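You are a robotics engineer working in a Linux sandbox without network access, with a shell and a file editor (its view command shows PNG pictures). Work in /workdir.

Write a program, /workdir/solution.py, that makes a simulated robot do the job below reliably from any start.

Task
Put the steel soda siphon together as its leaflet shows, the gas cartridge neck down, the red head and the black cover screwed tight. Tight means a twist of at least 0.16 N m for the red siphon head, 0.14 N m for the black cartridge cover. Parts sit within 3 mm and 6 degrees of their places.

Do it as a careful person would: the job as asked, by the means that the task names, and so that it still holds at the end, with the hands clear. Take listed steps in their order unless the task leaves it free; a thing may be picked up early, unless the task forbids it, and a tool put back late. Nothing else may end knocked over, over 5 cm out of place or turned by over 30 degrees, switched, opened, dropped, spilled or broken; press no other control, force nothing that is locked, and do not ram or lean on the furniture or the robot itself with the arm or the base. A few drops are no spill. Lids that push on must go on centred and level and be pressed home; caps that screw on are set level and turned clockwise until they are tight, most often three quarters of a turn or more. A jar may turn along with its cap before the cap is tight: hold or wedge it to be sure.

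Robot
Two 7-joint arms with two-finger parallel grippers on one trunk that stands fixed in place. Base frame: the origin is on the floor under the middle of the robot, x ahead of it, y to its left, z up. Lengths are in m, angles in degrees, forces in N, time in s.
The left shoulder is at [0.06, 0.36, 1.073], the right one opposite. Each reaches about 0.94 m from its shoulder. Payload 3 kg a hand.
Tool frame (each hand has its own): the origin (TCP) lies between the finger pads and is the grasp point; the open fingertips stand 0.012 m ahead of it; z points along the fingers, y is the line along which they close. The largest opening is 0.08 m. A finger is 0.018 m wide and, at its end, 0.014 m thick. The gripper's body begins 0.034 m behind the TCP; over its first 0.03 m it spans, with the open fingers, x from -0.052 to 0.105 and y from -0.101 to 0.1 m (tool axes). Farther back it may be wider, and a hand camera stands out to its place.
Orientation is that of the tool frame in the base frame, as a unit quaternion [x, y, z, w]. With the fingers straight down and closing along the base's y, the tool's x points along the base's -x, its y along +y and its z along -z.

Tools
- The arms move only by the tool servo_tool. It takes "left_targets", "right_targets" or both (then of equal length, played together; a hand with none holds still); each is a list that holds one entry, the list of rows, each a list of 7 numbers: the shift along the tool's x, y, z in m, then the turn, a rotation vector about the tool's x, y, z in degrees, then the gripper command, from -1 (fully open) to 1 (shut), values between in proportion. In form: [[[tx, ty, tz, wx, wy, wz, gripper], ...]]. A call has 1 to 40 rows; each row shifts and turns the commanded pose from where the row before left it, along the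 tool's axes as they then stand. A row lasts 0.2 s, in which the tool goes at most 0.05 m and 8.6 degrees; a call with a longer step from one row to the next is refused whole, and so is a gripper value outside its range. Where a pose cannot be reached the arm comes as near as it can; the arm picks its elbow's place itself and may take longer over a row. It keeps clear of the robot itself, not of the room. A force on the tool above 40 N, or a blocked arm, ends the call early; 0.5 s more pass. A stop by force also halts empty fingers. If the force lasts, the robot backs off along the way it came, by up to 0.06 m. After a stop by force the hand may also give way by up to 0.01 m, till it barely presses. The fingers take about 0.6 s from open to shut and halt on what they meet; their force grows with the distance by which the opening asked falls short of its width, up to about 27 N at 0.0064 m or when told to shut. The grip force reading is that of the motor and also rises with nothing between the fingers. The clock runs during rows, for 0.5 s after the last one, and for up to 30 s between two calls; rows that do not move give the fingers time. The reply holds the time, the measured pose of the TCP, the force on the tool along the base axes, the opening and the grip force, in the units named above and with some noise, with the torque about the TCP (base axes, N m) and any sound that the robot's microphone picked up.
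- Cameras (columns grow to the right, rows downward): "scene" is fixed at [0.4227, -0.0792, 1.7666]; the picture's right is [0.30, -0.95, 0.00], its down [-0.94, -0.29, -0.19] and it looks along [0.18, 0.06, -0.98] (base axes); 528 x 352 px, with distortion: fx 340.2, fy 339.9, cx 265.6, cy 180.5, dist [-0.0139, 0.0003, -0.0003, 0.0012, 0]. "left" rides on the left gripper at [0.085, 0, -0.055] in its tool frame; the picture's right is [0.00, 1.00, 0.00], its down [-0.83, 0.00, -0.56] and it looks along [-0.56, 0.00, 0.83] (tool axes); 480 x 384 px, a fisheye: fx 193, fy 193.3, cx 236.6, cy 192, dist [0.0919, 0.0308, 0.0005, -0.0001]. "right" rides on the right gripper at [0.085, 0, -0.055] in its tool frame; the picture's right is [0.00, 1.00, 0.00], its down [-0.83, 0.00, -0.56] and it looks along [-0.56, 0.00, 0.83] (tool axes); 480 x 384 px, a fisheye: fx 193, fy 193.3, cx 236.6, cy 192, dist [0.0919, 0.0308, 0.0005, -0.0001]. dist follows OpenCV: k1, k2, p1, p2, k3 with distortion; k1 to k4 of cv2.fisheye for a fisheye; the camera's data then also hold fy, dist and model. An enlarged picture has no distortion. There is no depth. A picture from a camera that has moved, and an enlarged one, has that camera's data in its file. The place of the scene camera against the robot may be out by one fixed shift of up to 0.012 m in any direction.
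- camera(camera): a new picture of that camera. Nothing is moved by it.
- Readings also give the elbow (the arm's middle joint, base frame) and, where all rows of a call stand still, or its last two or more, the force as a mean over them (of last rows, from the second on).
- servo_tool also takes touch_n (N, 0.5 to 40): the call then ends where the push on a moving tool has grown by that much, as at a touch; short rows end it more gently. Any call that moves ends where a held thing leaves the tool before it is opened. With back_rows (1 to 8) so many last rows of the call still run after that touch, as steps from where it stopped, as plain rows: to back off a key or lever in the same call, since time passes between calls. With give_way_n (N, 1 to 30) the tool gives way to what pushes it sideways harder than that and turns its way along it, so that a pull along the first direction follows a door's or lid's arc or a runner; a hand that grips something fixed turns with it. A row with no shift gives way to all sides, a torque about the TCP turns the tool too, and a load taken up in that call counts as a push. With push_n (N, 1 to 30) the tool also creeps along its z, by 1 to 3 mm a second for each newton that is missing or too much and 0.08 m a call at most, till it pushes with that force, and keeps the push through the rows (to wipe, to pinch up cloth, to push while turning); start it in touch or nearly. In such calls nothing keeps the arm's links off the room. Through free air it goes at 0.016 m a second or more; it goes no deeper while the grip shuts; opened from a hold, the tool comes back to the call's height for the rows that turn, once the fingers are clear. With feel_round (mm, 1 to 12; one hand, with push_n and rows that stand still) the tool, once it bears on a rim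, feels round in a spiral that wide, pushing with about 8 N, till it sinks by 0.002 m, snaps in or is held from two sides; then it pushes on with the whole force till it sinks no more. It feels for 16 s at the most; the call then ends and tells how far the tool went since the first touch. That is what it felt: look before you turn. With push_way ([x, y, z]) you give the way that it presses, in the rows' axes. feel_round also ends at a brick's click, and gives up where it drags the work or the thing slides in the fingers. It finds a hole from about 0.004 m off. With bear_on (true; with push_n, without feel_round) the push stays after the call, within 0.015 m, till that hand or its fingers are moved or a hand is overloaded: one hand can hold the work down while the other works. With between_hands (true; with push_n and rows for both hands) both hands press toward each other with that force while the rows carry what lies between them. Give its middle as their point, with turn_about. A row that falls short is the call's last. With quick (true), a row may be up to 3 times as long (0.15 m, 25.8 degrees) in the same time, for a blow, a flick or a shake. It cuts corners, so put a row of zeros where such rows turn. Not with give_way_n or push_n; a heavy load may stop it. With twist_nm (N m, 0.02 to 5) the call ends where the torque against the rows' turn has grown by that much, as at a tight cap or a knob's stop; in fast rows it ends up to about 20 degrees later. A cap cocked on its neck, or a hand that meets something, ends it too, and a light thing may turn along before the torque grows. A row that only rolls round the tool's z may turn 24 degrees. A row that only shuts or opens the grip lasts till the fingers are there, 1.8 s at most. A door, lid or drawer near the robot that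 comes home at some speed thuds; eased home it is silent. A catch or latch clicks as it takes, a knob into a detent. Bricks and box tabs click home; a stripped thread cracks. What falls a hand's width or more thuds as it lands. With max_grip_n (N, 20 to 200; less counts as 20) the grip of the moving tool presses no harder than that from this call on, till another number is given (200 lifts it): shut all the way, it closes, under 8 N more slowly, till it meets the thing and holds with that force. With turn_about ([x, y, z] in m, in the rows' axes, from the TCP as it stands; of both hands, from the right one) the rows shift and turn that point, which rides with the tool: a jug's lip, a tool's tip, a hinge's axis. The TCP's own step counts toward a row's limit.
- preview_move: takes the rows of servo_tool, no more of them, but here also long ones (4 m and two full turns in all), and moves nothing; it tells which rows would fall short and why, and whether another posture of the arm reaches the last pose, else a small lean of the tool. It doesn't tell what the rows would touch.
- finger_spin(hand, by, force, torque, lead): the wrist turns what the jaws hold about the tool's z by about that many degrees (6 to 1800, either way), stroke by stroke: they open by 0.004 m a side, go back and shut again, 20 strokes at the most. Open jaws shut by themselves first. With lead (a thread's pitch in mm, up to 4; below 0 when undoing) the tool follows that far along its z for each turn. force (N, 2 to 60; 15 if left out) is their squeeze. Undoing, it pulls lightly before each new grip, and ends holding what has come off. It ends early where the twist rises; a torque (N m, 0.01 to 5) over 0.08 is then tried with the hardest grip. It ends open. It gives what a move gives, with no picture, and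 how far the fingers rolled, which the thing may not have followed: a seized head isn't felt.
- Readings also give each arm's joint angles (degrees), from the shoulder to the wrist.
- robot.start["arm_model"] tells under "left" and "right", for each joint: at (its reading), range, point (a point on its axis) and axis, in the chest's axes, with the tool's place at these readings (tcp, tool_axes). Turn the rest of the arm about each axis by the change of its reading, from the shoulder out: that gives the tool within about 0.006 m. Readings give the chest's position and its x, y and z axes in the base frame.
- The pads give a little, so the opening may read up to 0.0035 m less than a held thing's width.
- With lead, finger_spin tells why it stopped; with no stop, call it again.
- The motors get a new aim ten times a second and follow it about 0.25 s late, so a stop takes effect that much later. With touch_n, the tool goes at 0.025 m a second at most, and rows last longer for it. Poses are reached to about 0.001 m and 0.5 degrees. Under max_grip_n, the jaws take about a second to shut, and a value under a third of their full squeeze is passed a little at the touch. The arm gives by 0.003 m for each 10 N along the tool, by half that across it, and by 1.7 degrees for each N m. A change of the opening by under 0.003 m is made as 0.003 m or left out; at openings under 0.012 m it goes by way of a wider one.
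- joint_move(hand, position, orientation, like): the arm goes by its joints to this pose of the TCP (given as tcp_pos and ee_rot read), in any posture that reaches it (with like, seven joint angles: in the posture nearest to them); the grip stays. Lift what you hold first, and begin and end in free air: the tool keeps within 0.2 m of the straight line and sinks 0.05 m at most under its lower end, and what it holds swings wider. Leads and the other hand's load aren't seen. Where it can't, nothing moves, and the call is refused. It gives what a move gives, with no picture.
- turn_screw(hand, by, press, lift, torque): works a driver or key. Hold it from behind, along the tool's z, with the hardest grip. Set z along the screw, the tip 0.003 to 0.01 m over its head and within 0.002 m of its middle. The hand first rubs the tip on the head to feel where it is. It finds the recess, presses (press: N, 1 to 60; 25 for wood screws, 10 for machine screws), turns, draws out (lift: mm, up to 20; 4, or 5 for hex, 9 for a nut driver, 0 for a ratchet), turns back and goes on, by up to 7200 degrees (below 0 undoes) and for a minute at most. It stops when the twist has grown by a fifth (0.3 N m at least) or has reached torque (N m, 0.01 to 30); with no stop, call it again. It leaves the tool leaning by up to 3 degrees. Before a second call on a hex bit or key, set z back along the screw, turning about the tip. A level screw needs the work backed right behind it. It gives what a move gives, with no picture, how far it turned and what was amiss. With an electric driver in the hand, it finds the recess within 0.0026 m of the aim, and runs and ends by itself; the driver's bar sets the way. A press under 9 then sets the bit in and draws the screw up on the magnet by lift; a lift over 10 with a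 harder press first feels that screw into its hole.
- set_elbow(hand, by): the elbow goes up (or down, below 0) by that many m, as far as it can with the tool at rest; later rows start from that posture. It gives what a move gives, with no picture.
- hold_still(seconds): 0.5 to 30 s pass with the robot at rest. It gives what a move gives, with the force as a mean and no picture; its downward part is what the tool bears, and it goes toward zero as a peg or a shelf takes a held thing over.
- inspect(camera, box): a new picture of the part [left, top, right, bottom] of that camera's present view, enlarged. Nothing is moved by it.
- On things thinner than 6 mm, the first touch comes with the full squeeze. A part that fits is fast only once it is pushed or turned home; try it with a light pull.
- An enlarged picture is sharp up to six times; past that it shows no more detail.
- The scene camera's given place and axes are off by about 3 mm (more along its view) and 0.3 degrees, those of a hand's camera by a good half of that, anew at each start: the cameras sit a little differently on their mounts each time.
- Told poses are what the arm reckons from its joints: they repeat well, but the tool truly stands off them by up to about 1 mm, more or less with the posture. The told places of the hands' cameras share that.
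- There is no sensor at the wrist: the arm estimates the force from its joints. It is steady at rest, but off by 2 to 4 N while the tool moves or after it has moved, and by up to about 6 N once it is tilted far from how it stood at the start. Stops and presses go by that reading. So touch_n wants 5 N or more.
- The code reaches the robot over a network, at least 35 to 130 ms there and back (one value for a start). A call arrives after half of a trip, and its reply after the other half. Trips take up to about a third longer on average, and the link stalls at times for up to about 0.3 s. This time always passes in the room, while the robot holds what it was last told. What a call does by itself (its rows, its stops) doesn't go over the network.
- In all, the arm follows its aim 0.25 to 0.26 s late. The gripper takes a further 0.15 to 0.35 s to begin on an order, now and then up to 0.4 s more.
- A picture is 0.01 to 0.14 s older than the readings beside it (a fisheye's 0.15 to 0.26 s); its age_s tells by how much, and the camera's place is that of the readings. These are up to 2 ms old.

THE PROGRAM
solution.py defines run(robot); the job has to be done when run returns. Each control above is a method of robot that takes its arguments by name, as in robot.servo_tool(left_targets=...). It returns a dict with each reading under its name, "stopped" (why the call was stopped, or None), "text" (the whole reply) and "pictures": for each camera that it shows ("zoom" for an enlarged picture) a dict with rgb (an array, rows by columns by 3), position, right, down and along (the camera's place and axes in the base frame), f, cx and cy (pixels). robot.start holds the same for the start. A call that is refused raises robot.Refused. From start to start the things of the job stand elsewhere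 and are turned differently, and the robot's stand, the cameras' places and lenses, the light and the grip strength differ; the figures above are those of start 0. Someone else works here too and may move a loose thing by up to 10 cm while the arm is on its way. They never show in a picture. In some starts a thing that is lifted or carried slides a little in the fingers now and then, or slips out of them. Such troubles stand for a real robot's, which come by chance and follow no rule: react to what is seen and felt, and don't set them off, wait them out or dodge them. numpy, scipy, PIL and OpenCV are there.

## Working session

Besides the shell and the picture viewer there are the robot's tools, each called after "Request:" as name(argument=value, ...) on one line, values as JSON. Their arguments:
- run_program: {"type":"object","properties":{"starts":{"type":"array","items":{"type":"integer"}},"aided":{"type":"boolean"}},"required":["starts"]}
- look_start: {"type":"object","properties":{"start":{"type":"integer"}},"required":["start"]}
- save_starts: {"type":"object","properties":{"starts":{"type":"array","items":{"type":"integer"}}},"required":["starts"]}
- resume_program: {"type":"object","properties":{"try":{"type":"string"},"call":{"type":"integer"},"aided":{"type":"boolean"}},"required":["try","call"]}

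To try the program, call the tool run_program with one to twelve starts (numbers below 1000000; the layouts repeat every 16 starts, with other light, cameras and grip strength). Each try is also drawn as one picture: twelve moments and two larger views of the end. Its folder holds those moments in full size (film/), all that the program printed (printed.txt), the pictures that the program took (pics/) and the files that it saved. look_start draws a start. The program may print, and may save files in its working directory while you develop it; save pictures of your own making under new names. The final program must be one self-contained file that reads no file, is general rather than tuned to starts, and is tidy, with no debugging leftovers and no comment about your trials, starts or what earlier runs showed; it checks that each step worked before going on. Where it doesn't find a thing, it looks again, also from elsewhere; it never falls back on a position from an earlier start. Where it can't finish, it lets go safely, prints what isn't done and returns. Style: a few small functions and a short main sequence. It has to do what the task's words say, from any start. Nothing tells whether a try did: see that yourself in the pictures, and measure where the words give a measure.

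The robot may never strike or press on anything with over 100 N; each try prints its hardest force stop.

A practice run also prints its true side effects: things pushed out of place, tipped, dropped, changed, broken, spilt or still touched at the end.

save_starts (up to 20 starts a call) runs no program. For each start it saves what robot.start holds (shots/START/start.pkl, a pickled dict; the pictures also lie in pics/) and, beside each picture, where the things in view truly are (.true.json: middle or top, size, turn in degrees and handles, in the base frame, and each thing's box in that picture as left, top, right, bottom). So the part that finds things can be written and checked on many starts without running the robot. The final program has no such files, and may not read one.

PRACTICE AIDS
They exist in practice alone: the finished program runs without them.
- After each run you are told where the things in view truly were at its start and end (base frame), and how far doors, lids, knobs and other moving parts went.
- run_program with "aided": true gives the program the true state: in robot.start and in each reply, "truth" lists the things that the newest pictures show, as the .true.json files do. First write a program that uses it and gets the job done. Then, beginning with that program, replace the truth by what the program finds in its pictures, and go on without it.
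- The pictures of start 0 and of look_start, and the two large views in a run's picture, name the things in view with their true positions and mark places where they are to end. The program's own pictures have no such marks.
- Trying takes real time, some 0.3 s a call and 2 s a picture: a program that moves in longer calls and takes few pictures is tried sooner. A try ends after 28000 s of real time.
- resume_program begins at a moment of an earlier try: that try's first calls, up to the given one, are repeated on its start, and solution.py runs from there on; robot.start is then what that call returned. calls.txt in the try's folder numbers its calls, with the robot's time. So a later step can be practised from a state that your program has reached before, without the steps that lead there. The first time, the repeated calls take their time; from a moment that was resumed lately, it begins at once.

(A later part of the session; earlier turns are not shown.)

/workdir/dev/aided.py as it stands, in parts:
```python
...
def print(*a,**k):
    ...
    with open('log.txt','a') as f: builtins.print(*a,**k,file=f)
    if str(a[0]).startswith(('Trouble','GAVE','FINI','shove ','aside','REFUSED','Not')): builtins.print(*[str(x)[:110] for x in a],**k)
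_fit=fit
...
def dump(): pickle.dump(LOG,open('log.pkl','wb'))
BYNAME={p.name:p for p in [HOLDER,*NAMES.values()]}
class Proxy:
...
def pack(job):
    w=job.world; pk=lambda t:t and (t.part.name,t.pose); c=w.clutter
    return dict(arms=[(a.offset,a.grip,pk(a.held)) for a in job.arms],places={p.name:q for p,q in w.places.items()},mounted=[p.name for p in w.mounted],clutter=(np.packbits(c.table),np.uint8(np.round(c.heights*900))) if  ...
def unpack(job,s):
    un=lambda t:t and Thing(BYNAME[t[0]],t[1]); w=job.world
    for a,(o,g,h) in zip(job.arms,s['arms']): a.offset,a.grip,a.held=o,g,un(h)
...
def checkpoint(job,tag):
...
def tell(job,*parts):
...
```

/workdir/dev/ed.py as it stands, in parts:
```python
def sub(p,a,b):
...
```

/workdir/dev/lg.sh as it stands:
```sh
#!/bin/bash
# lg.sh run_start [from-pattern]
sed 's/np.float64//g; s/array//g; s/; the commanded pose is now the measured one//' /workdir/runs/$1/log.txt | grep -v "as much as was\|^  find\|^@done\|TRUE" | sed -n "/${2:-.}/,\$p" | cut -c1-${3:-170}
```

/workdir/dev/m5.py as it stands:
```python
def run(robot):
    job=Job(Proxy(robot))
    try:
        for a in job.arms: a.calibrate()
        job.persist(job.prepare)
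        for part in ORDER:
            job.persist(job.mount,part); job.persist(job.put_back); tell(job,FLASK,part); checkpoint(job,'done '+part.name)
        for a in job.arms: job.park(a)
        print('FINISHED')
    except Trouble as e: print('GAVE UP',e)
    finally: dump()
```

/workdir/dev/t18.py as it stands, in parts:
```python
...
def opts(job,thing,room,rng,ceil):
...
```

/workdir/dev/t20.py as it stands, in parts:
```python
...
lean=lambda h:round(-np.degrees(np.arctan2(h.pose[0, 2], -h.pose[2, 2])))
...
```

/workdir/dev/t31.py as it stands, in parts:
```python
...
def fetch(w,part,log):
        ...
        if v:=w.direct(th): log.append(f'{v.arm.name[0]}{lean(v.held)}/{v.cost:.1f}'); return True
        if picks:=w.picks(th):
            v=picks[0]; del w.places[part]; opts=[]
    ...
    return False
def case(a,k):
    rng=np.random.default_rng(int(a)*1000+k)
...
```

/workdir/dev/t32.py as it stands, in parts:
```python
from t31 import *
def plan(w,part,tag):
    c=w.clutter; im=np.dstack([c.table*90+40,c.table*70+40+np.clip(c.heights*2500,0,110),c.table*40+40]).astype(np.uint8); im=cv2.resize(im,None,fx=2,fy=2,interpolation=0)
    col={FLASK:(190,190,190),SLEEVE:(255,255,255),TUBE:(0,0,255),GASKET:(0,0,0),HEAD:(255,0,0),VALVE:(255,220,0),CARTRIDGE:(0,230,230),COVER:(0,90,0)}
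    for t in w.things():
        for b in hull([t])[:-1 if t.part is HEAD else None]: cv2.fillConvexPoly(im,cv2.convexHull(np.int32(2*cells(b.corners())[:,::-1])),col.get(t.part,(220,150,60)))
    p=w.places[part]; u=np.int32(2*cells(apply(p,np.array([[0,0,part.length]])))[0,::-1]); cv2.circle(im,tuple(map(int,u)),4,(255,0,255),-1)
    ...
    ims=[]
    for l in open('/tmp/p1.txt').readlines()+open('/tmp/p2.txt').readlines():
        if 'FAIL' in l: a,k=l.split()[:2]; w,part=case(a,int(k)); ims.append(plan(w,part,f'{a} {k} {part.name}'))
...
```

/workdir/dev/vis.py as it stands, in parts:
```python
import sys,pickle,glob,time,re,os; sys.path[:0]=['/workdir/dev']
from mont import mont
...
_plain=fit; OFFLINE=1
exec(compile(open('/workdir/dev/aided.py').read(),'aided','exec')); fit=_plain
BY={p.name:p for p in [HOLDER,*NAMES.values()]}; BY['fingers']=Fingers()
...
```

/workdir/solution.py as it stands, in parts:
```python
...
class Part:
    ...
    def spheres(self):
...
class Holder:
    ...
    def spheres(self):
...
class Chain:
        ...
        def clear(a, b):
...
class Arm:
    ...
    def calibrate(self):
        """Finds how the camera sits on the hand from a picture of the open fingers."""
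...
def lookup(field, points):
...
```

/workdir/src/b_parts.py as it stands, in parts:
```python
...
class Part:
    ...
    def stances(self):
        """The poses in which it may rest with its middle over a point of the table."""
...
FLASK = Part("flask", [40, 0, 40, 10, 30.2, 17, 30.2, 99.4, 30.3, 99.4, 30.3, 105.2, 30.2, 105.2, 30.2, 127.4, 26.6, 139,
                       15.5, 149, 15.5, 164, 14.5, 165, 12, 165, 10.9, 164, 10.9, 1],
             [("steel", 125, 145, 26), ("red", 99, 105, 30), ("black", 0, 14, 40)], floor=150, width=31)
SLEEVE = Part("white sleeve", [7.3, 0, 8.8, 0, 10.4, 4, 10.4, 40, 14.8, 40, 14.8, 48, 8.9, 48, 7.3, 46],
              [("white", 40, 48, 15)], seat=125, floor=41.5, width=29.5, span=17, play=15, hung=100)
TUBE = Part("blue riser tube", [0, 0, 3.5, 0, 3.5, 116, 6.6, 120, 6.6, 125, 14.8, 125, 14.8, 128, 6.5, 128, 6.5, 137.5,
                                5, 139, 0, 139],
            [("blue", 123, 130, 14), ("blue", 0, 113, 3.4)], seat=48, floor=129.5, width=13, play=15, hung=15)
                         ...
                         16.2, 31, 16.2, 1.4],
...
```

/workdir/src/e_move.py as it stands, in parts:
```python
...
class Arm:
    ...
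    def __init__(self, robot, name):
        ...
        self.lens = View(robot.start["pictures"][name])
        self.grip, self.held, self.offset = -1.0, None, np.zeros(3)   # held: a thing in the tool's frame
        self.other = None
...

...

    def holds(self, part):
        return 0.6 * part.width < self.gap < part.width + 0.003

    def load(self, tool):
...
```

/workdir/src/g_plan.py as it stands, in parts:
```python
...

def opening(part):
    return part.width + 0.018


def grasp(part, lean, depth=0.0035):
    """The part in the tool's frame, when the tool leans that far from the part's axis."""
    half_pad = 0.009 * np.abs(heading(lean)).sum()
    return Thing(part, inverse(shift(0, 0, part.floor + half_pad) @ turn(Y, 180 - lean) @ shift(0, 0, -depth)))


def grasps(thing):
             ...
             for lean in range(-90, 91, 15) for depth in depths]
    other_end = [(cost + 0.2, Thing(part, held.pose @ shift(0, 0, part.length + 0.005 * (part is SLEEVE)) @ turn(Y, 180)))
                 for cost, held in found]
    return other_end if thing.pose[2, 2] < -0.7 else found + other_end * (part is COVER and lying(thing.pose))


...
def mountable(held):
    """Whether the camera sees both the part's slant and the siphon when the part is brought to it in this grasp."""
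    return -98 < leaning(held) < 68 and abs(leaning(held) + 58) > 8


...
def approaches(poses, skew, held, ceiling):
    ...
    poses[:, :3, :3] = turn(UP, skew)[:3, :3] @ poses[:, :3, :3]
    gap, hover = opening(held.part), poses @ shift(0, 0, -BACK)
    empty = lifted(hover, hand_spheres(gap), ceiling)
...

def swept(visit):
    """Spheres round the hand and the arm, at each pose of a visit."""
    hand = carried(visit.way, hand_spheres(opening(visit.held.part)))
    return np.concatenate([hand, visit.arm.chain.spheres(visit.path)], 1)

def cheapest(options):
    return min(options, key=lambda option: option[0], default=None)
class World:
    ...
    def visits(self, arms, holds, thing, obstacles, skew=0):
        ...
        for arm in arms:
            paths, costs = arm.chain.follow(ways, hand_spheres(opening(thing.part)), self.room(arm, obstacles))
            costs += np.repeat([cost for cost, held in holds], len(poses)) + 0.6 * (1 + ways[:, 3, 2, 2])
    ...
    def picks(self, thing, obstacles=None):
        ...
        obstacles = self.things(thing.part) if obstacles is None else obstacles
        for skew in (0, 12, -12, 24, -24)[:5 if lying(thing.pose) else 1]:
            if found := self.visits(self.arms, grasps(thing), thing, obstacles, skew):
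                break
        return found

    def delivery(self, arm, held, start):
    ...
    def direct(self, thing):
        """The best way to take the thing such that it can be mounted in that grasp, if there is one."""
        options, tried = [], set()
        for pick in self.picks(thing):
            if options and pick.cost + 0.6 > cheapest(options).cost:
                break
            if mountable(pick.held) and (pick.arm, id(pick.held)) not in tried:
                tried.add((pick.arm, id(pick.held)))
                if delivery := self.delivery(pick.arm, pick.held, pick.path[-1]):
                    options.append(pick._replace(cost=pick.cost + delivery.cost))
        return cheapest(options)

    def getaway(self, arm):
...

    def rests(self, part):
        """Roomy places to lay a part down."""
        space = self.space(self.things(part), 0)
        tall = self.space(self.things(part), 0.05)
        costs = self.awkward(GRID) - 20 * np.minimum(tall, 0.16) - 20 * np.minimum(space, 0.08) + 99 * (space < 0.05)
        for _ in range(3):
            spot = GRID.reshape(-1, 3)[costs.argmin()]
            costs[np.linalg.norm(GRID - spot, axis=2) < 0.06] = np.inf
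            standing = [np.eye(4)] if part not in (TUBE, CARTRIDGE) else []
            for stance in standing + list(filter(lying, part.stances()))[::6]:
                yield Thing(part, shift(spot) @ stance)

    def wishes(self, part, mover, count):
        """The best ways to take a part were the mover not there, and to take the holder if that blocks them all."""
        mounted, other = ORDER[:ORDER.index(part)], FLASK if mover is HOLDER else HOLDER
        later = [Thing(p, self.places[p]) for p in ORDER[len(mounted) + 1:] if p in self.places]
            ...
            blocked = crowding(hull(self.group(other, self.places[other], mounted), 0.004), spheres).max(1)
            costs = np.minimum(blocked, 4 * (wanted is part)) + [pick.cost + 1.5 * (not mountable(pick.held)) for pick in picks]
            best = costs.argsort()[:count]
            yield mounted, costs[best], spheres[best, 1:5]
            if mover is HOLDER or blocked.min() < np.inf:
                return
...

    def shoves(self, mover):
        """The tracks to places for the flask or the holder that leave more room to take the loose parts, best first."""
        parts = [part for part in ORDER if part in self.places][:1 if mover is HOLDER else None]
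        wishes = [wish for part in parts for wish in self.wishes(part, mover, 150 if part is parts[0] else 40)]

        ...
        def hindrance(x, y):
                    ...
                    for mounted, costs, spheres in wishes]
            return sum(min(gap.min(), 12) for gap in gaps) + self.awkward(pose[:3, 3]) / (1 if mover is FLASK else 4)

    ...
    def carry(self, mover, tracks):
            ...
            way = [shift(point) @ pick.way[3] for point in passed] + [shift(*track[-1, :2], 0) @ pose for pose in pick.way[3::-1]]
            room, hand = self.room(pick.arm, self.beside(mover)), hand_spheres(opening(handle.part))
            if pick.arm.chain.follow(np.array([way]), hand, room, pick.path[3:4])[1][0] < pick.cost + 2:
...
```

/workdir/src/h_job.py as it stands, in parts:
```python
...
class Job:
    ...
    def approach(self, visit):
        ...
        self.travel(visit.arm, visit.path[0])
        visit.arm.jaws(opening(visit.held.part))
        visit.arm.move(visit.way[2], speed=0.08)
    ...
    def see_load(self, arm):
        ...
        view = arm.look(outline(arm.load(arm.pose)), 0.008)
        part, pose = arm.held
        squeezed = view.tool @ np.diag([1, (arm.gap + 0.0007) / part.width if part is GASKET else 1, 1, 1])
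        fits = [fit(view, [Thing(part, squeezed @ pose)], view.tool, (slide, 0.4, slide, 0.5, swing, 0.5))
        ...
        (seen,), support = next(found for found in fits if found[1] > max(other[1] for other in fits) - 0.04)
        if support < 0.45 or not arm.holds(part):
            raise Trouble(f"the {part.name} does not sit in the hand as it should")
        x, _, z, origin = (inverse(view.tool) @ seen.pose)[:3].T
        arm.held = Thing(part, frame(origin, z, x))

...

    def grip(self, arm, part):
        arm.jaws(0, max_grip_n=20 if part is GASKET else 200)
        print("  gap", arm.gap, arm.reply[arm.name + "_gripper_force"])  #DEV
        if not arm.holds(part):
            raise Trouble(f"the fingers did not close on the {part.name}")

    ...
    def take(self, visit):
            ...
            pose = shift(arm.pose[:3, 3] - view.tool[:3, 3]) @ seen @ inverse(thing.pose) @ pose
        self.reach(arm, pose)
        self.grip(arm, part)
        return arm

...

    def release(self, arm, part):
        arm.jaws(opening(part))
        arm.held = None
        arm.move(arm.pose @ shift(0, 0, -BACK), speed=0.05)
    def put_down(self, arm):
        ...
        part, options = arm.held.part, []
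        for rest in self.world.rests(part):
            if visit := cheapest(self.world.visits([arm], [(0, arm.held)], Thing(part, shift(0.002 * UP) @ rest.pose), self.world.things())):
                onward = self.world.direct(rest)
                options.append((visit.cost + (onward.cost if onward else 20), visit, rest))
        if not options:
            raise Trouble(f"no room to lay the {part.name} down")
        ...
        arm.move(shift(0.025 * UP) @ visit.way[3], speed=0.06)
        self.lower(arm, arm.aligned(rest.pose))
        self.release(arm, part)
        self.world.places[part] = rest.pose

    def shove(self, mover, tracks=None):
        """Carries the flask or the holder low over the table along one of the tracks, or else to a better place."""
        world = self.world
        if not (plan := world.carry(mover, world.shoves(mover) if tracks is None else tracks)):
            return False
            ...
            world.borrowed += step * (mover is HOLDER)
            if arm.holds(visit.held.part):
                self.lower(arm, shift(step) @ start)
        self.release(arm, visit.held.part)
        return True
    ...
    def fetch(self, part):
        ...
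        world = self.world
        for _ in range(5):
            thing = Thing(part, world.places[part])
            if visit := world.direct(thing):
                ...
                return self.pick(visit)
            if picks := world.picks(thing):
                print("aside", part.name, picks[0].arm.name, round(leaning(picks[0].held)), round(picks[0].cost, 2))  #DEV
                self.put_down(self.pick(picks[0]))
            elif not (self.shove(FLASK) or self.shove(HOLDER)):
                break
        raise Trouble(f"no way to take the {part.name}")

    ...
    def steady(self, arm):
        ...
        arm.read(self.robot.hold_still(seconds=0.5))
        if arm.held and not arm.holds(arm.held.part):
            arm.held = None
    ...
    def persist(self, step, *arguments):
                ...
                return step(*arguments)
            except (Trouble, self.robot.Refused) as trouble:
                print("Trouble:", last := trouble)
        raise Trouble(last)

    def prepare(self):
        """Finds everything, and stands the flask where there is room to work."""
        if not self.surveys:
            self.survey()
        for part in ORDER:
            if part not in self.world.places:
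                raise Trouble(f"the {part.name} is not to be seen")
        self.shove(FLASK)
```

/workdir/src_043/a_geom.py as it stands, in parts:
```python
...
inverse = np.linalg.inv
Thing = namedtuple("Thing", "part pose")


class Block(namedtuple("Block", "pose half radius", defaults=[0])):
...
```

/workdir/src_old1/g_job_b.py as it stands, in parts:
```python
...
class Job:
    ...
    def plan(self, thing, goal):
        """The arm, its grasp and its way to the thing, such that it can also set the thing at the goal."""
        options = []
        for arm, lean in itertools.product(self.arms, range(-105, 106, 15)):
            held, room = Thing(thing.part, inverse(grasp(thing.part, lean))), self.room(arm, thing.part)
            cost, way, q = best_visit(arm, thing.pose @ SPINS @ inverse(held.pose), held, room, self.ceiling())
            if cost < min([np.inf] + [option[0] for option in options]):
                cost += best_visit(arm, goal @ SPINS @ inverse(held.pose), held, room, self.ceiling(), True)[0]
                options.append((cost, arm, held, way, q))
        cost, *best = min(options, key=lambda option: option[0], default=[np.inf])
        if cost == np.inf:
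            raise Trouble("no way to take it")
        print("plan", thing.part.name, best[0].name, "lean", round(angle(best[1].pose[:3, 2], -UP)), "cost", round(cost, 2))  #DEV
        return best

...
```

```bash
cd /workdir; cp -r src src_045; cat dev/ed.py; head -12 dev/vis.py; grep -n "opening(\|holds(\|\.held" src/*.py | wc -l
cat > /tmp/e1.py <<'EOF'
import sys; sys.path.insert(0,'/workdir/dev')
from ed import sub
A,E,G,H='src/a_geom.py','src/e_move.py','src/g_plan.py','src/h_job.py'
sub(A,'''Thing = namedtuple("Thing", "part pose")
''','''Thing = namedtuple("Thing", "part pose")
Hold = namedtuple("Hold", "part pose width")   # a part's pose in the tool's frame, and what the jaws then span
''')
sub(E,'''   # held: a thing in the tool's frame''','')
sub(E,'''    def holds(self, part):
        return 0.6 * part.width < self.gap < part.width + 0.003
''','''    def spans(self, width):
        return min(0.6 * width, width - 0.0045) < self.gap < width + 0.003
''')
sub(G,'''def opening(part):
    return part.width + 0.018


def grasp(part, lean, depth=0.0035):
    """The part in the tool's frame, when the tool leans that far from the part's axis."""
    half_pad = 0.009 * np.abs(heading(lean)).sum()
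    return Thing(part, inverse(shift(0, 0, part.floor + half_pad) @ turn(Y, 180 - lean) @ shift(0, 0, -depth)))
''','''def opening(width):
    return min(width + 0.018, 0.08)


def grasp(part, lean, depth=0.0035):
    """The hold in which the tool leans that far from the part's axis."""
    half_pad = 0.009 * np.abs(heading(lean)).sum()
    return Hold(part, inverse(shift(0, 0, part.floor + half_pad) @ turn(Y, 180 - lean) @ shift(0, 0, -depth)), part.width)
''')
sub(G,'''    other_end = [(cost + 0.2, Thing(part, held.pose @ shift(0, 0, part.length + 0.005 * (part is SLEEVE)) @ turn(Y, 180)))
                 for cost, held in found]
    return other_end if thing.pose[2, 2] < -0.7 else found + other_end * (part is COVER and lying(thing.pose))
''','''    flip = shift(0, 0, part.length + 0.005 * (part is SLEEVE)) @ turn(Y, 180)
    other_end = [(cost + 0.2, held._replace(pose=held.pose @ flip)) for cost, held in found]
    return other_end if thing.pose[2, 2] < -0.7 else found + other_end * (part is COVER and lying(thing.pose))


def makeshifts(thing):
    """Holds that serve only to move a lying part: the tube by its stem, a short part by its two ends."""
    part = thing.part
    if part is TUBE:
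        return [(cost + 10 * abs(down - 0.05), Hold(part, held.pose @ shift(0, 0, down), 0.007))
                for cost, held in grasps(thing) for down in (0.04, 0.07, 0.1)]
    ends = turn(X, 90) @ shift(0, 0, -part.length / 2)
    return [(200 * (depth - 0.0035), Hold(part, shift(0, 0, depth) @ turn(UP, side) @ turn(Y, lean) @ ends, part.length))
            for depth in (0.0035, 0.007, 0.0095) for side in (0, 180) for lean in range(0, 180, 36)]
''')
sub(G,'''    return -98 < leaning(held) < 68 and abs(leaning(held) + 58) > 8
''','''    return held.width == held.part.width and -98 < leaning(held) < 68 and abs(leaning(held) + 58) > 8
''')
sub(G,'''gap, hover = opening(held.part), poses''','''gap, hover = opening(held.width), poses''')
sub(G,'''hand_spheres(opening(visit.held.part)))''','''hand_spheres(opening(visit.held.width)))''')
sub(G,'''hand_spheres(opening(thing.part)), self.room''','''hand_spheres(opening(holds[0][1].width)), self.room''')
sub(G,'''        for skew in (0, 12, -12, 24, -24)[:5 if lying(thing.pose) else 1]:
            if found := self.visits(self.arms, grasps(thing), thing, obstacles, skew):
                break
        return found
''','''        ways = [(grasps, skew) for skew in ((0, 12, -12, 24, -24) if lying(thing.pose) else (0,))]
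        if lying(thing.pose) and thing.part not in (HEAD, COVER):
            ways += [(makeshifts, skew) for skew in ((0, 18, -18) if thing.part is TUBE else (0,))]
        for holds, skew in ways:
            if found := self.visits(self.arms, holds(thing), thing, obstacles, skew):
                break
        return found

    def clearing(self, thing):
        """The ways to take the nearest loose part that may keep the hands from the thing."""
        loose = [Thing(part, self.places[part]) for part in ORDER if part in self.places and part is not thing.part]
        gaps = [min(block.distance(outline([thing])).min() for block in hull([other])) for other in loose]
        return next(filter(None, (self.picks(loose[k]) for k in np.argsort(gaps) if gaps[k] < 0.08)), [])
''')
sub(G,'''hand_spheres(opening(handle.part))''','''hand_spheres(opening(pick.held.width))''')
sub(H,'''visit.arm.jaws(opening(visit.held.part))''','''visit.arm.jaws(opening(visit.held.width))''')
sub(H,'''        part, pose = arm.held
        squeezed = view.tool @ np.diag([1, (arm.gap + 0.0007) / part.width if''','''        part, pose, width = arm.held
        squeezed = view.tool @ np.diag([1, (arm.gap + 0.0007) / width if''')
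sub(H,'''not arm.holds(part):
            raise Trouble(f"the {part.name} does not sit''','''not arm.spans(width):
            raise Trouble(f"the {part.name} does not sit''')
sub(H,'''arm.held = Thing(part, frame(origin, z, x))''','''arm.held = Hold(part, frame(origin, z, x), width)''')
sub(H,'''    def grip(self, arm, part):''','''    def grip(self, arm, part, width):''')
sub(H,'''        if not arm.holds(part):
            raise Trouble(f"the fingers did''','''        if not arm.spans(width):
            raise Trouble(f"the fingers did''')
sub(H,'''        self.reach(arm, pose)
        self.grip(arm, part)''','''        self.reach(arm, pose)
        self.grip(arm, part, visit.held.width)''')
sub(H,'''    def release(self, arm, part):
        arm.jaws(opening(part))''','''    def release(self, arm, width):
        arm.jaws(opening(width))''')
sub(H,'''        self.lower(arm, arm.aligned(rest.pose))
        self.release(arm, part)''','''        self.lower(arm, arm.aligned(rest.pose))
        self.release(arm, arm.held.width)''')
sub(H,'''if arm.holds(visit.held.part):''','''if arm.spans(visit.held.width):''')
sub(H,'''self.release(arm, visit.held.part)''','''self.release(arm, visit.held.width)''')
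sub(H,'''        self.release(arm, part)
        world.mounted''','''        self.release(arm, part.width)
        world.mounted''')
sub(H,'''        self.grip(arm, part)
        self.world.mounted.append''','''        self.grip(arm, part, part.width)
        self.world.mounted.append''')
sub(H,'''        arm.jaws(opening(part))
        arm.move(self.plumb''','''        arm.jaws(opening(part.width))
        arm.move(self.plumb''')
sub(H,'''not arm.holds(arm.held.part)''','''not arm.spans(arm.held.width)''')
sub(H,'''            if picks := world.picks(thing):
                print("aside", part.name, picks[0].arm.name, round(leaning(picks[0].held)), round(picks[0].cost, 2))  #DEV
                self.put_down(self.pick(picks[0]))
            elif not (self.shove(FLASK) or self.shove(HOLDER)):
                break
''','''            if not (picks := world.picks(thing)) and (self.shove(FLASK) or self.shove(HOLDER)):
                continue
            if not (picks := picks or world.clearing(thing)):
                break
            print("aside", picks[0].held.part.name, picks[0].arm.name, round(leaning(picks[0].held)), picks[0].held.width, round(picks[0].cost, 2))  #DEV
            self.put_down(self.pick(picks[0]))
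''')
sub(H,'for _ in range(5):\n            thing = Thing(part, world.places[part])','for _ in range(7):\n            thing = Thing(part, world.places[part])')
sub('dev/aided.py','pk=lambda t:t and (t.part.name,t.pose)','pk=lambda t:t and (t.part.name,t.pose,t.width)')
sub('dev/aided.py','un=lambda t:t and Thing(BYNAME[t[0]],t[1])','un=lambda t:t and Hold(BYNAME[t[0]],t[1],t[2] if len(t)>2 else BYNAME[t[0]].width)')
sub('dev/t31.py','''    for _ in range(5):
        th=Thing(part,w.places[part])''','''    for _ in range(7):
        th=Thing(part,w.places[part])''')
EOF
python3 /tmp/e1.py; grep -n "holds(\|opening(" src/*.py
```

```text
def sub(p,a,b):
    p='/workdir/'+p; s=open(p).read(); assert s.count(a)==1,(p,a,s.count(a)); open(p,'w').write(s.replace(a,b))
import sys,pickle,glob,time,re,os; sys.path[:0]=['/workdir/dev']
from mont import mont
for f in sorted(glob.glob('/workdir/src/[a-h]_*.py')): exec(compile(open(f).read(),f,'exec'))
_plain=fit; OFFLINE=1
exec(compile(open('/workdir/dev/aided.py').read(),'aided','exec')); fit=_plain
BY={p.name:p for p in [HOLDER,*NAMES.values()]}; BY['fingers']=Fingers()
def draw(view,things,others=(),gain=1.3):
    im=(255*np.clip(view.rgb/255*gain,0,1)**0.8).astype(np.uint8).copy()
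    for th in things:
        P,_=th.part.edges(apply(inverse(th.pose),view.eye[None])[0],0.0012); P=apply(th.pose,P); P=P[~view.hidden(P,[*things,*others])]
        for u in view.project(P): cv2.circle(im,(int(u[0]*16),int(u[1]*16)),12,(0,255,0),-1,cv2.LINE_AA,4)
    return im
46
src/f_survey.py:29:    return ndimage.binary_opening(mask, np.ones((cells, cells)))
src/g_plan.py:11:def opening(width):
src/g_plan.py:70:    gap, hover = opening(held.width), poses @ shift(0, 0, -BACK)
src/g_plan.py:78:    hand = carried(visit.way, hand_spheres(opening(visit.held.width)))
src/g_plan.py:124:            paths, costs = arm.chain.follow(ways, hand_spheres(opening(holds[0][1].width)), self.room(arm, obstacles))
src/g_plan.py:137:            if found := self.visits(self.arms, holds(thing), thing, obstacles, skew):
src/g_plan.py:265:            room, hand = self.room(pick.arm, self.beside(mover)), hand_spheres(opening(pick.held.width))
src/h_job.py:41:        visit.arm.jaws(opening(visit.held.width))
src/h_job.py:195:        arm.jaws(opening(width))
src/h_job.py:319:        arm.jaws(opening(part.width))
```

```bash
cd /workdir; cat > /tmp/e2.py <<'EOF'
import sys; sys.path.insert(0,'/workdir/dev')
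from ed import sub
G='src/g_plan.py'
sub(G,'''        return [(cost + 10 * abs(down - 0.05), Hold(part, held.pose @ shift(0, 0, down), 0.007))
                for cost, held in grasps(thing) for down in (0.04, 0.07, 0.1)]
''','''        return [(10 * down, Hold(part, grasp(part, side * lean, 0.007).pose @ shift(0, 0, down), 0.007))
                for down in (0.04, 0.07, 0.1) for side in (1, -1) for lean in (75, 90, 105, 120, 135)]
''')
s=open('dev/t31.py').read()
a=s.index("        if picks:=w.picks(th):"); b=s.index("def case")
s=s[:a]+'''        if not (picks:=w.picks(th)) and (shv(w,FLASK,log) or shv(w,HOLDER,log)): continue
        if not (picks:=picks or w.clearing(th)): return False
        v=picks[0]; p=v.held.part; del w.places[p]; opts=[]
        for rest in w.rests(p):
            if d:=cheapest(w.visits([v.arm],[(0,v.held)],Thing(p,shift(0.002*UP)@rest.pose),w.things())):
                on=w.direct(rest); opts.append((d.cost+(on.cost if on else 20),rest))
        c=cheapest(opts); log.append(f'aside {p.name[-4:]} w{v.held.width*1000:.0f} {lean(v.held)}/{v.cost:.1f}>{c and round(float(c[0]),1)}')
        if not c: return False
        w.places[p]=c[1].pose
    return False
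def shv(w,m,log):
    with contextlib.redirect_stdout(io.StringIO()): p=w.carry(m,w.shoves(m))
    if p:
        st=p[1][-1]*[1,1,0]; w.places[m]=shift(st)@w.places[m]; log.append(f'{m.name[:5]}{np.round(st[:2]*100)}')
        if m is HOLDER: w.borrowed=w.borrowed+st
    return p
'''+s[b:]
open('dev/t31.py','w').write(s)
open('dev/t33.py','w').write('''from t31 import *
L=[l.split()[:2] for f in sys.argv[2:] for l in open(f) if 'FAIL' in l]
for a,k in L[int(sys.argv[1])::2]:
    w,part=case(a,int(k)); log=[]; pos=middle(Thing(part,w.places[part])); t=time.time(); ok=fetch(w,part,log)
    print(a,k,part.name[-6:],'OK' if ok else 'FAIL',pos[:2],*log,f'{time.time()-t:.0f}s',flush=True)
''')
EOF
python3 /tmp/e2.py; cd dev; export OMP_NUM_THREADS=1; python3 t33.py 0 /tmp/p1.txt /tmp/p2.txt > /tmp/q1.txt 2>&1 & python3 t33.py 1 /tmp/p1.txt /tmp/p2.txt > /tmp/q2.txt 2>&1; wait; cat /tmp/q1.txt /tmp/q2.txt
```

```text
49 2 sleeve FAIL [0.8  0.06] aside tube w13 15/0.7>None 9s
52 3  valve FAIL [0.88 0.03] flask[-4.  2.] 12s
52 7  valve OK [0.87 0.08] flask[-4.  2.] tube [-2. -8.] aside alve w32 -108/3.7>5.6 r-75/4.8 22s
57 3 d head FAIL [0.62 0.07] 10s
50 4 r tube OK [0.82 0.1 ] tube [-8.  6.] aside tube w7 -105/4.3>8.6 l-90/5.2 14s
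58 5 r tube OK [0.81 0.15] flask[-2. -2.] tube [-10.   4.] aside tube w7 -75/4.8>23.3 aside tube w7 75/3.2>9.2 l-90/5.6 31s
62 8 sleeve OK [ 0.76 -0.02] flask[-10.   0.] aside eeve w48 -72/2.7>6.8 l-75/4.2 16s
67 9 tridge FAIL [0.76 0.  ] aside idge w18 90/4.7>None 1s
49 6 r tube FAIL [0.8  0.09] flask[-8. -8.] aside head w24 15/0.3>1.3 flask[-2.  4.] 39s
52 6  valve OK [ 0.85 -0.07] aside alve w32 52/3.3>6.3 l-75/5.0 8s
57 2 tridge FAIL [ 0.89 -0.18] tube [-4.  0.] aside over w32 90/0.9>3.0 40s
57 7 r tube OK [0.56 0.17] flask[8. 0.] aside tube w7 75/4.1>4.1 r45/3.2 41s
58 2 r tube OK [0.85 0.29] tube [-12.   6.] flask[-2. -2.] aside tube w7 -90/4.9>8.3 l-90/5.6 25s
59 1 gasket FAIL [ 0.79 -0.05] 7s
67 5  valve FAIL [0.82 0.01] aside idge w18 15/0.7>None 6s
69 4 r tube OK [0.76 0.1 ] tube [-8.  6.] aside tube w7 90/2.9>5.5 l45/2.8 23s
```

```bash
cd /workdir/dev; sed -i "s#open('/tmp/p1.txt').readlines()+open('/tmp/p2.txt').readlines()#[l for f in sys.argv[1:] for l in open(f)]#" t32.py; python3 t32.py /tmp/q1.txt /tmp/q2.txt
```

```text
(no output)
```

View /workdir/dev/a.png

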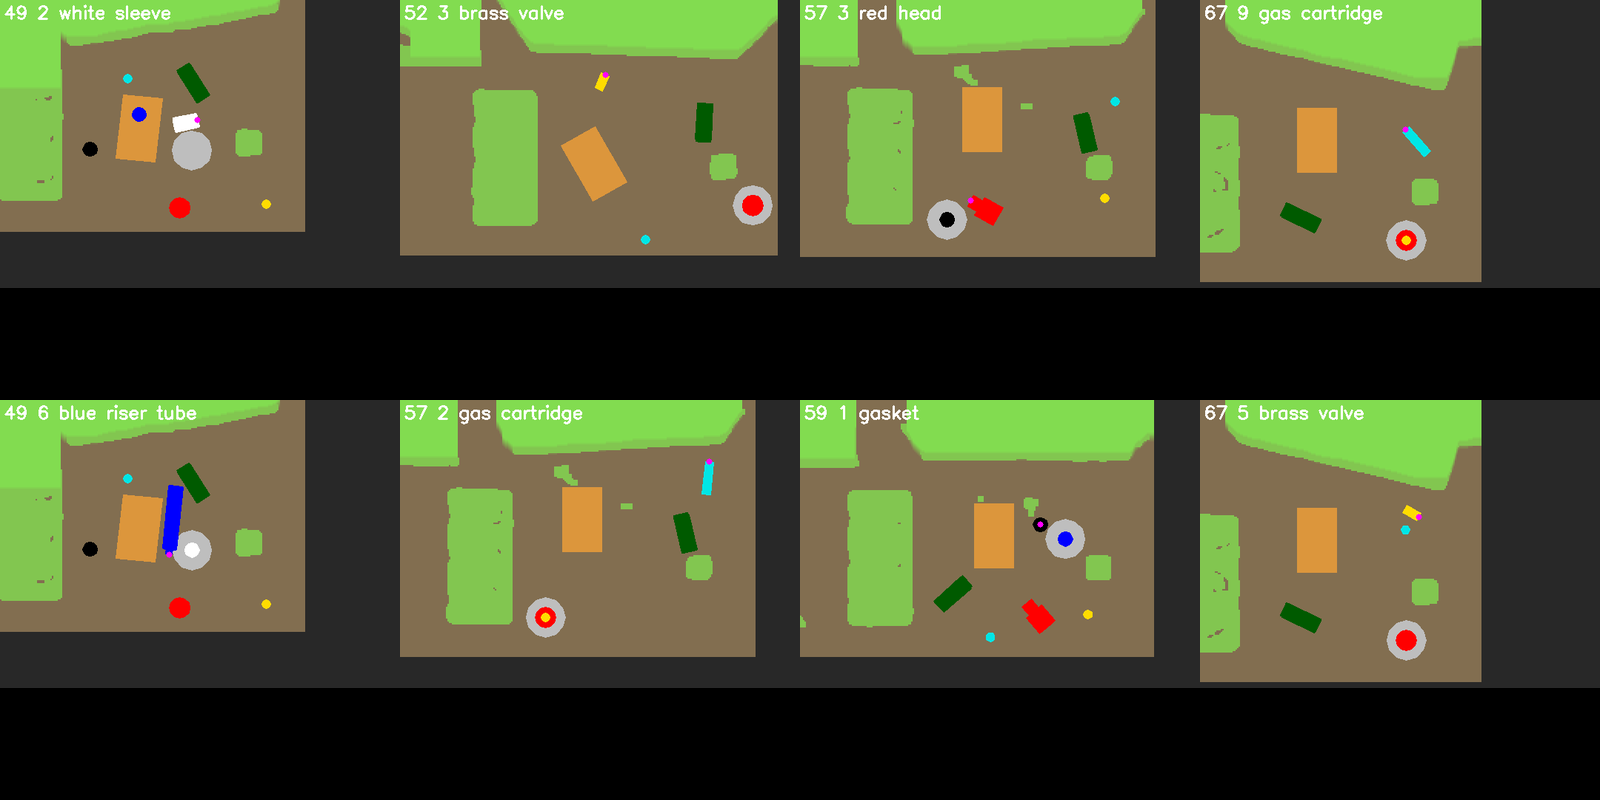

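```bash
cd /workdir/dev; cat > t34.py <<'EOF'
from t31 import *
for a,k in (('49',2),('57',3),('49',6),('59',1)):
    w,part=case(a,k); print(a,k,part.name)
    later=[Thing(p,w.places[p]) for p in ORDER[ORDER.index(part)+1:] if p in w.places]
    print(' picks w/o flask,holder',len(w.picks(Thing(part,w.places[part]),later)),'flask picks',len(w.picks(Thing(FLASK,w.places[FLASK]))))
    t=w.shoves(FLASK); print(' tracks',len(t), t[0][-1] if t else '', bool(w.carry(FLASK,t)))
    t=w.shoves(HOLDER); print(' tracks',len(t), t[0][-1] if t else '', bool(w.carry(HOLDER,t)))
w,part=case('67',9); v=w.picks(Thing(part,w.places[part]))[0]; print(v.arm.name,lean(v.held)); del w.places[part]
print([(middle(r)[:2]) for r in w.rests(part)][::10])
EOF
python3 t34.py
```

```text
49 2 white sleeve
 picks w/o flask,holder 4 flask picks 300
  shoves flask now 46.6 best [46.76] 91
 tracks 0  False
  shoves tube holder now 10.7 best [11.55] 24
 tracks 0  False
57 3 red head
 picks w/o flask,holder 101 flask picks 397
  shoves flask now 14.3 best [17.5] 251
 tracks 0  False
  shoves tube holder now 7.2 best [7.47] 90
 tracks 0  False
49 6 blue riser tube
 picks w/o flask,holder 39 flask picks 298
  shoves flask now 57.9 best [39.69] 88
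 tracks 2 [-0.08 -0.08  0.01] True
  shoves tube holder now 13.7 best [14.62] 32
 tracks 0  False
59 1 gasket
 picks w/o flask,holder 55 flask picks 238
  shoves flask now 22.0 best [23.83] 102
 tracks 0  False
  shoves tube holder now 7.8 best [8.63] 60
 tracks 0  False
left 90
[array([0.73, 0.06]), array([0.68, 0.09]), array([0.63, 0.14])]
```

```bash
cd /workdir/dev; cat > t34.py <<'EOF'
from t31 import *
w,part=case('67',9); v=w.picks(Thing(part,w.places[part]))[0]; print(v.arm.name,lean(v.held),v.held.pose[:3,3]); del w.places[part]
print({p.name:q[:2,3] for p,q in w.places.items()})
for r in list(w.rests(part))[:10]:
    th=Thing(part,shift(0.002*UP)@r.pose); ways=approaches(rolls(th)@inverse(v.held.pose),0,v.held,w.ceiling()); room=w.room(v.arm,w.things())
    g=clearances(room,carried(ways[:,3],hand_spheres(opening(v.held.width))))
    k=g.min(1).argmax(); print(r.pose[:3,2],g[k].argmin(),round(g[k].min(),3),len(w.visits([v.arm],[(0,v.held)],th,[])),len(w.visits([v.arm],[(0,v.held)],th,w.things())))
EOF
python3 t34.py
```

```text
left 90 [0.05 0.   0.01]
{'tube holder': array([0.76, 0.2 ]), 'flask': array([0.56, 0.02]), 'black cover': array([0.59, 0.2 ])}
[1. 0. 0.] 0 0.005 3 0
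[0.81 0.59 0.  ] 0 0.005 3 0
[0.31 0.95 0.  ] 0 0.005 3 0
[-0.31  0.95  0.  ] 0 0.005 2 0
[-0.81  0.59  0.  ] 0 0.005 3 0
[-1.  0.  0.] 0 0.005 3 0
[-0.81 -0.59  0.  ] 0 0.005 3 0
[-0.31 -0.95  0.  ] 0 0.005 3 0
[ 0.31 -0.95  0.  ] 0 0.005 3 0
[ 0.81 -0.59  0.  ] 0 0.005 3 0
```

```bash
cd /workdir; cat > /tmp/e3.py <<'EOF'
import sys; sys.path.insert(0,'/workdir/dev')
from ed import sub
G,H='src/g_plan.py','src/h_job.py'
sub(G,'''    def clearing(self, thing):
        """The ways to take the nearest loose part that may keep the hands from the thing."""
        loose = [Thing(part, self.places[part]) for part in ORDER if part in self.places and part is not thing.part]
        gaps = [min(block.distance(outline([thing])).min() for block in hull([other])) for other in loose]
        return next(filter(None, (self.picks(loose[k]) for k in np.argsort(gaps) if gaps[k] < 0.08)), [])
''','''    def neighbours(self, thing):
        """The loose parts that may keep the hands from the thing, nearest first."""
        loose = [Thing(part, self.places[part]) for part in ORDER if part in self.places and part is not thing.part]
        gaps = [min(block.distance(outline([thing])).min() for block in hull([other])) for other in loose]
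        return [loose[k] for k in np.argsort(gaps) if gaps[k] < 0.08]
''')
sub(G,'''        options, tried = [], set()
        for pick in self.picks(thing):
            if options and pick.cost + 0.6 > cheapest(options).cost:
                break
            if mountable(pick.held) and (pick.arm, id(pick.held)) not in tried:
                tried.add((pick.arm, id(pick.held)))
                if delivery := self.delivery(pick.arm, pick.held, pick.path[-1]):
                    options.append(pick._replace(cost=pick.cost + delivery.cost))
        return cheapest(options)
''','''        options = []
        for pick in distinct(self.picks(thing)):
            if options and pick.cost + 0.6 > cheapest(options).cost:
                break
            if mountable(pick.held) and (delivery := self.delivery(pick.arm, pick.held, pick.path[-1])):
                options.append(pick._replace(cost=pick.cost + delivery.cost))
        return cheapest(options)

    def aside(self, *things):
        """A way to take one of the things such that it can be laid down elsewhere, if there is one."""
        return next((pick for thing in things for pick in distinct(self.picks(thing)) if any(self.rests(pick.arm, pick.held))), None)
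''')
sub(G,'''def cheapest(options):''','''def distinct(visits):
    """The first of the visits for each arm and hold."""
    found = {}
    for visit in visits:
        found.setdefault((visit.arm, id(visit.held)), visit)
    return found.values()


def cheapest(options):''')
sub(G,'''    def rests(self, part):
        """Roomy places to lay a part down."""
        space = self.space(self.things(part), 0)
        tall = self.space(self.things(part), 0.05)
        costs = self.awkward(GRID) - 20 * np.minimum(tall, 0.16) - 20 * np.minimum(space, 0.08) + 99 * (space < 0.05)
        for _ in range(3):
            spot = GRID.reshape(-1, 3)[costs.argmin()]
            costs[np.linalg.norm(GRID - spot, axis=2) < 0.06] = np.inf
            standing = [np.eye(4)] if part not in (TUBE, CARTRIDGE) else []
            for stance in standing + list(filter(lying, part.stances()))[::6]:
                yield Thing(part, shift(spot) @ stance)
''','''    def rests(self, arm, held):
        """The visits and poses with which a held part can be laid down, in the roomiest places first."""
        part, others = held.part, self.things(held.part)
        space, tall = self.space(others, 0), self.space(others, 0.05)
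        costs = self.awkward(GRID) - 20 * np.minimum(tall, 0.16) - 20 * np.minimum(space, 0.08)
        costs[space < max(0.04, 0.6 * part.length)] = np.inf
        if part in self.places:
            costs[np.linalg.norm(GRID - middle(Thing(part, self.places[part])), axis=2) < 0.02] = np.inf
        for _ in range(8):
            if costs.min() == np.inf:
                return
            spot = GRID.reshape(-1, 3)[costs.argmin()]
            costs[np.linalg.norm(GRID - spot, axis=2) < 0.06] = np.inf
            for stance in [np.eye(4)] * (part not in (TUBE, CARTRIDGE)) + list(filter(lying, part.stances()))[::6]:
                if visit := cheapest(self.visits([arm], [(0, held)], Thing(part, shift(spot + 0.002 * UP) @ stance), others)):
                    yield visit, Thing(part, shift(spot) @ stance)
''')
sub(H,'''        for rest in self.world.rests(part):
            if visit := cheapest(self.world.visits([arm], [(0, arm.held)], Thing(part, shift(0.002 * UP) @ rest.pose), self.world.things())):
                onward = self.world.direct(rest)
                options.append((visit.cost + (onward.cost if onward else 20), visit, rest))
''','''        for visit, rest in self.world.rests(arm, arm.held):
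            onward = self.world.direct(rest)
            options.append((visit.cost + (onward.cost if onward else 20), visit, rest))
            if cheapest(options)[0] < 0.4 * len(options):
                break
''')
sub(H,'''            if not (picks := world.picks(thing)) and (self.shove(FLASK) or self.shove(HOLDER)):
                continue
            if not (picks := picks or world.clearing(thing)):
                break
            print("aside", picks[0].held.part.name, picks[0].arm.name, round(leaning(picks[0].held)), picks[0].held.width, round(picks[0].cost, 2))  #DEV
            self.put_down(self.pick(picks[0]))
''','''            if not (visit := world.aside(thing)) and any(
                    self.shove(mover, world.shoves(mover, hope)) for hope in (True, False) for mover in (FLASK, HOLDER)):
                continue
            if not (visit := visit or world.aside(*world.neighbours(thing))):
                break
            print("aside", visit.held.part.name, visit.arm.name, round(leaning(visit.held)), visit.held.width, round(visit.cost, 2))  #DEV
            self.put_down(self.pick(visit))
''')
sub(H,'''    def shove(self, mover, tracks=None):
        """Carries the flask or the holder low over the table along one of the tracks, or else to a better place."""''','''    def shove(self, mover, tracks):
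        """Carries the flask or the holder low over the table along one of the tracks; tells whether it could."""''')
sub(H,'''world.carry(mover, world.shoves(mover) if tracks is None else tracks)''','''world.carry(mover, tracks)''')
sub(H,'''        self.shove(FLASK)''','''        self.shove(FLASK, self.world.shoves(FLASK))''')
sub(G,'''    def wishes(self, part, mover, count):
        """The best ways to take a part were the mover not there, and to take the holder if that blocks them all."""
''','''    def wishes(self, part, mover, count, hope):
        """The best ways to take a part were the mover not there, and to take the holder if that blocks them all.

        With hope, a way counts at a price even where the other of the flask and the holder has to be moved as well.
        """
''')
sub(G,'''np.minimum(blocked, 4 * (wanted is part)) +''','''np.minimum(blocked, 4 * (wanted is part) if hope else 30) +''')
sub(G,'''if mover is HOLDER or blocked.min() < np.inf:''','''if mover is HOLDER or blocked.min() < np.inf or not hope:''')
sub(G,'''    def shoves(self, mover):''','''    def shoves(self, mover, hope=True):''')
sub(G,'''[:1 if mover is HOLDER else None]
        wishes = [wish for part in parts for wish in self.wishes(part, mover, 150 if part is parts[0] else 40)]''','''[:None if mover is FLASK and hope else 1]
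        wishes = [wish for part in parts for wish in self.wishes(part, mover, 150 if part is parts[0] else 40, hope)]''')
sub(G,'''sum(min(gap.min(), 12) for gap in gaps)''','''sum(min(gap.min(), 12 if hope else 30) for gap in gaps)''')
s=open('dev/t31.py').read()
a=s.index("        if not (picks:=w.picks(th))"); b=s.index("    if p:\n        st=")
s=s[:a]+'''        if not (v:=w.aside(th)) and any(shv(w,m,h,log) for h in (True,False) for m in (FLASK,HOLDER)): continue
        if not (v:=v or w.aside(*w.neighbours(th))): return False
        p=v.held.part; del w.places[p]; opts=[]
        for d,rest in w.rests(v.arm,v.held):
            on=w.direct(rest); opts.append((d.cost+(on.cost if on else 20),rest))
            if cheapest(opts)[0]<0.4*len(opts): break
        c=cheapest(opts); log.append(f'aside {p.name[-4:]} w{v.held.width*1000:.0f} {lean(v.held)}/{v.cost:.1f}>{c and round(float(c[0]),1)}')
        if not c: return False
        w.places[p]=c[1].pose
    return False
def shv(w,m,h,log):
    with contextlib.redirect_stdout(io.StringIO()): p=w.carry(m,w.shoves(m,h))
'''+s[b:]
open('dev/t31.py','w').write(s)
EOF
python3 /tmp/e3.py; cd dev; export OMP_NUM_THREADS=1; python3 t33.py 0 /tmp/p1.txt /tmp/p2.txt > /tmp/q1.txt 2>&1 & python3 t33.py 1 /tmp/p1.txt /tmp/p2.txt > /tmp/q2.txt 2>&1; wait; cat /tmp/q1.txt /tmp/q2.txt
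```

```text
49 2 sleeve FAIL [0.8  0.06] aside tube w13 -60/5.4>3.6 26s
52 3  valve FAIL [0.88 0.03] flask[-4.  2.] 14s
52 7  valve OK [0.87 0.08] flask[-4.  2.] tube [-2. -8.] aside alve w32 -108/3.7>5.6 r-75/4.8 22s
57 3 d head OK [0.62 0.07] flask[-2. 26.] l-90/3.0 17s
50 4 r tube FAIL [0.82 0.1 ] tube [-8.  6.] 21s
58 5 r tube OK [0.81 0.15] flask[-2. -2.] tube [-10.   4.] aside tube w7 -75/4.8>23.6 aside tube w7 -90/3.1>15.3 l-90/10.1 26s
62 8 sleeve OK [ 0.76 -0.02] flask[-10.   0.] aside eeve w48 -72/2.7>5.2 r30/3.1 23s
67 9 tridge OK [0.76 0.  ] aside idge w18 90/4.7>6.3 r-90/4.3 9s
49 6 r tube OK [0.8  0.09] flask[-8. -8.] tube [ 6. 10.] l-90/4.3 18s
52 6  valve OK [ 0.85 -0.07] aside alve w32 52/3.3>6.3 l-75/5.0 6s
57 2 tridge FAIL [ 0.89 -0.18] tube [-4.  0.] aside over w32 90/0.9>3.0 28s
57 7 r tube OK [0.56 0.17] flask[8. 0.] aside tube w7 -75/5.0>3.2 l-75/2.6 29s
58 2 r tube OK [0.85 0.29] tube [-12.   6.] flask[-2. -2.] aside tube w7 -90/4.9>9.8 l-90/5.8 25s
59 1 gasket OK [ 0.79 -0.05] flask[-18. -12.] r-45/5.1 10s
67 5  valve OK [0.82 0.01] aside idge w18 -75/1.8>5.2 r45/5.3 23s
69 4 r tube OK [0.76 0.1 ] tube [-8.  6.] aside tube w7 90/2.9>9.6 l-90/7.1 12s
```

```bash
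cd /workdir; cat > /tmp/e4.py <<'EOF'
import sys; sys.path.insert(0,'/workdir/dev')
from ed import sub
G,H='src/g_plan.py','src/h_job.py'
sub(G,'''        costs[space < max(0.04, 0.6 * part.length)] = np.inf
''','''        costs[space < 0.04] = np.inf
''')
sub(G,'''                if visit := cheapest(self.visits([arm], [(0, held)], Thing(part, shift(spot + 0.002 * UP) @ stance), others)):
                    yield visit, Thing(part, shift(spot) @ stance)
''','''                rest = Thing(part, shift(spot) @ stance)
                visit = cheapest(self.visits([arm], [(0, held)], Thing(part, shift(0.002 * UP) @ rest.pose), others))
                if visit and lookup(space, carried(rest.pose, part.spheres())[:, :3]).min() > 0.025:
                    yield visit, rest
''')
sub(H,'''            except (Trouble, self.robot.Refused) as trouble:
                print("Trouble:", last := trouble)
        raise Trouble(last)
''','''            except Exception as trouble:
                print("Trouble:", last := trouble)
                backtrace(trouble)  #DEV
        raise Trouble(last)
''')
sub(H,'''        if not self.surveys:
            self.survey()
''','''        if not self.surveys:
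            for arm in self.arms:
                arm.calibrate()
            self.survey()
''')
sub(H,'''        self.shove(FLASK, self.world.shoves(FLASK))
''','''        self.shove(FLASK, self.world.shoves(FLASK))

    def leave(self):
        """Lays down what the hands still hold and takes them clear."""
        for arm, step in itertools.product(self.arms, (self.steady, self.put_down, self.park)):
            try:
                if arm.held or step != self.put_down:
                    step(arm)
            except Exception as trouble:
                print(f"Not done: the {arm.name} hand is not clear ({trouble})")
                backtrace(trouble)  #DEV
''')
open('src/i_main.py','w').write('''

def run(robot):
    job, to_do = Job(robot), list(ORDER)
    try:
        job.persist(job.prepare)
        while to_do:
            job.persist(job.mount, to_do[0])
            to_do.pop(0)
            job.persist(job.put_back)
            finished(job, ORDER[-len(to_do) - 1])  #DEV
    except Trouble as trouble:
        print("Stopped:", trouble)
    job.leave()
    for part in to_do:
        print(f"Not done: the {part.name} is not in its place")
    if np.linalg.norm(job.world.borrowed) > 0.045:
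        print("Not done: the tube holder is not back in its place")
''')
open('dev/aided.py','a').write('''def finished(job,part): tell(job,FLASK,part); checkpoint(job,'done '+part.name)
def backtrace(e):
    import traceback
    if not isinstance(e,Trouble): print('Trouble BUG',*[f'{f.name}:{f.lineno}' for f in traceback.extract_tb(e.__traceback__)],repr(e))
''')
sub('dev/aided.py',"('Trouble','GAVE',","('Trouble','Stopped','GAVE',")
open('dev/m5.py','w').write('''_run=run
def run(robot):
    try: _run(Proxy(robot)); print('FINISHED')
    finally: dump()
''')
open('dev/final.sh','w').write('''#!/bin/bash
cd /workdir; cat src/[a-i]_*.py | grep -v '#DEV' > solution.py; python3 -c "import ast;ast.parse(open('solution.py').read())"; wc -l solution.py
''')
open('dev/dev.sh','w').write('''#!/bin/bash
cd /workdir; cat src/[a-i]_*.py dev/aided.py dev/m5.py > solution.py; python3 -c "import ast;ast.parse(open('solution.py').read())"
''')
EOF
python3 /tmp/e4.py; chmod +x dev/*.sh; dev/dev.sh; cd dev; OMP_NUM_THREADS=1 python3 - <<'EOF'
from t31 import *
w,part=case('50',4); log=[]; print(fetch(w,part,log),log)
EOF
```

```text
True ['tube [-8.  6.]', 'aside tube w7 -105/4.3>22.4', 'aside tube w7 -105/2.2>7.6', 'r-75/3.1']
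```

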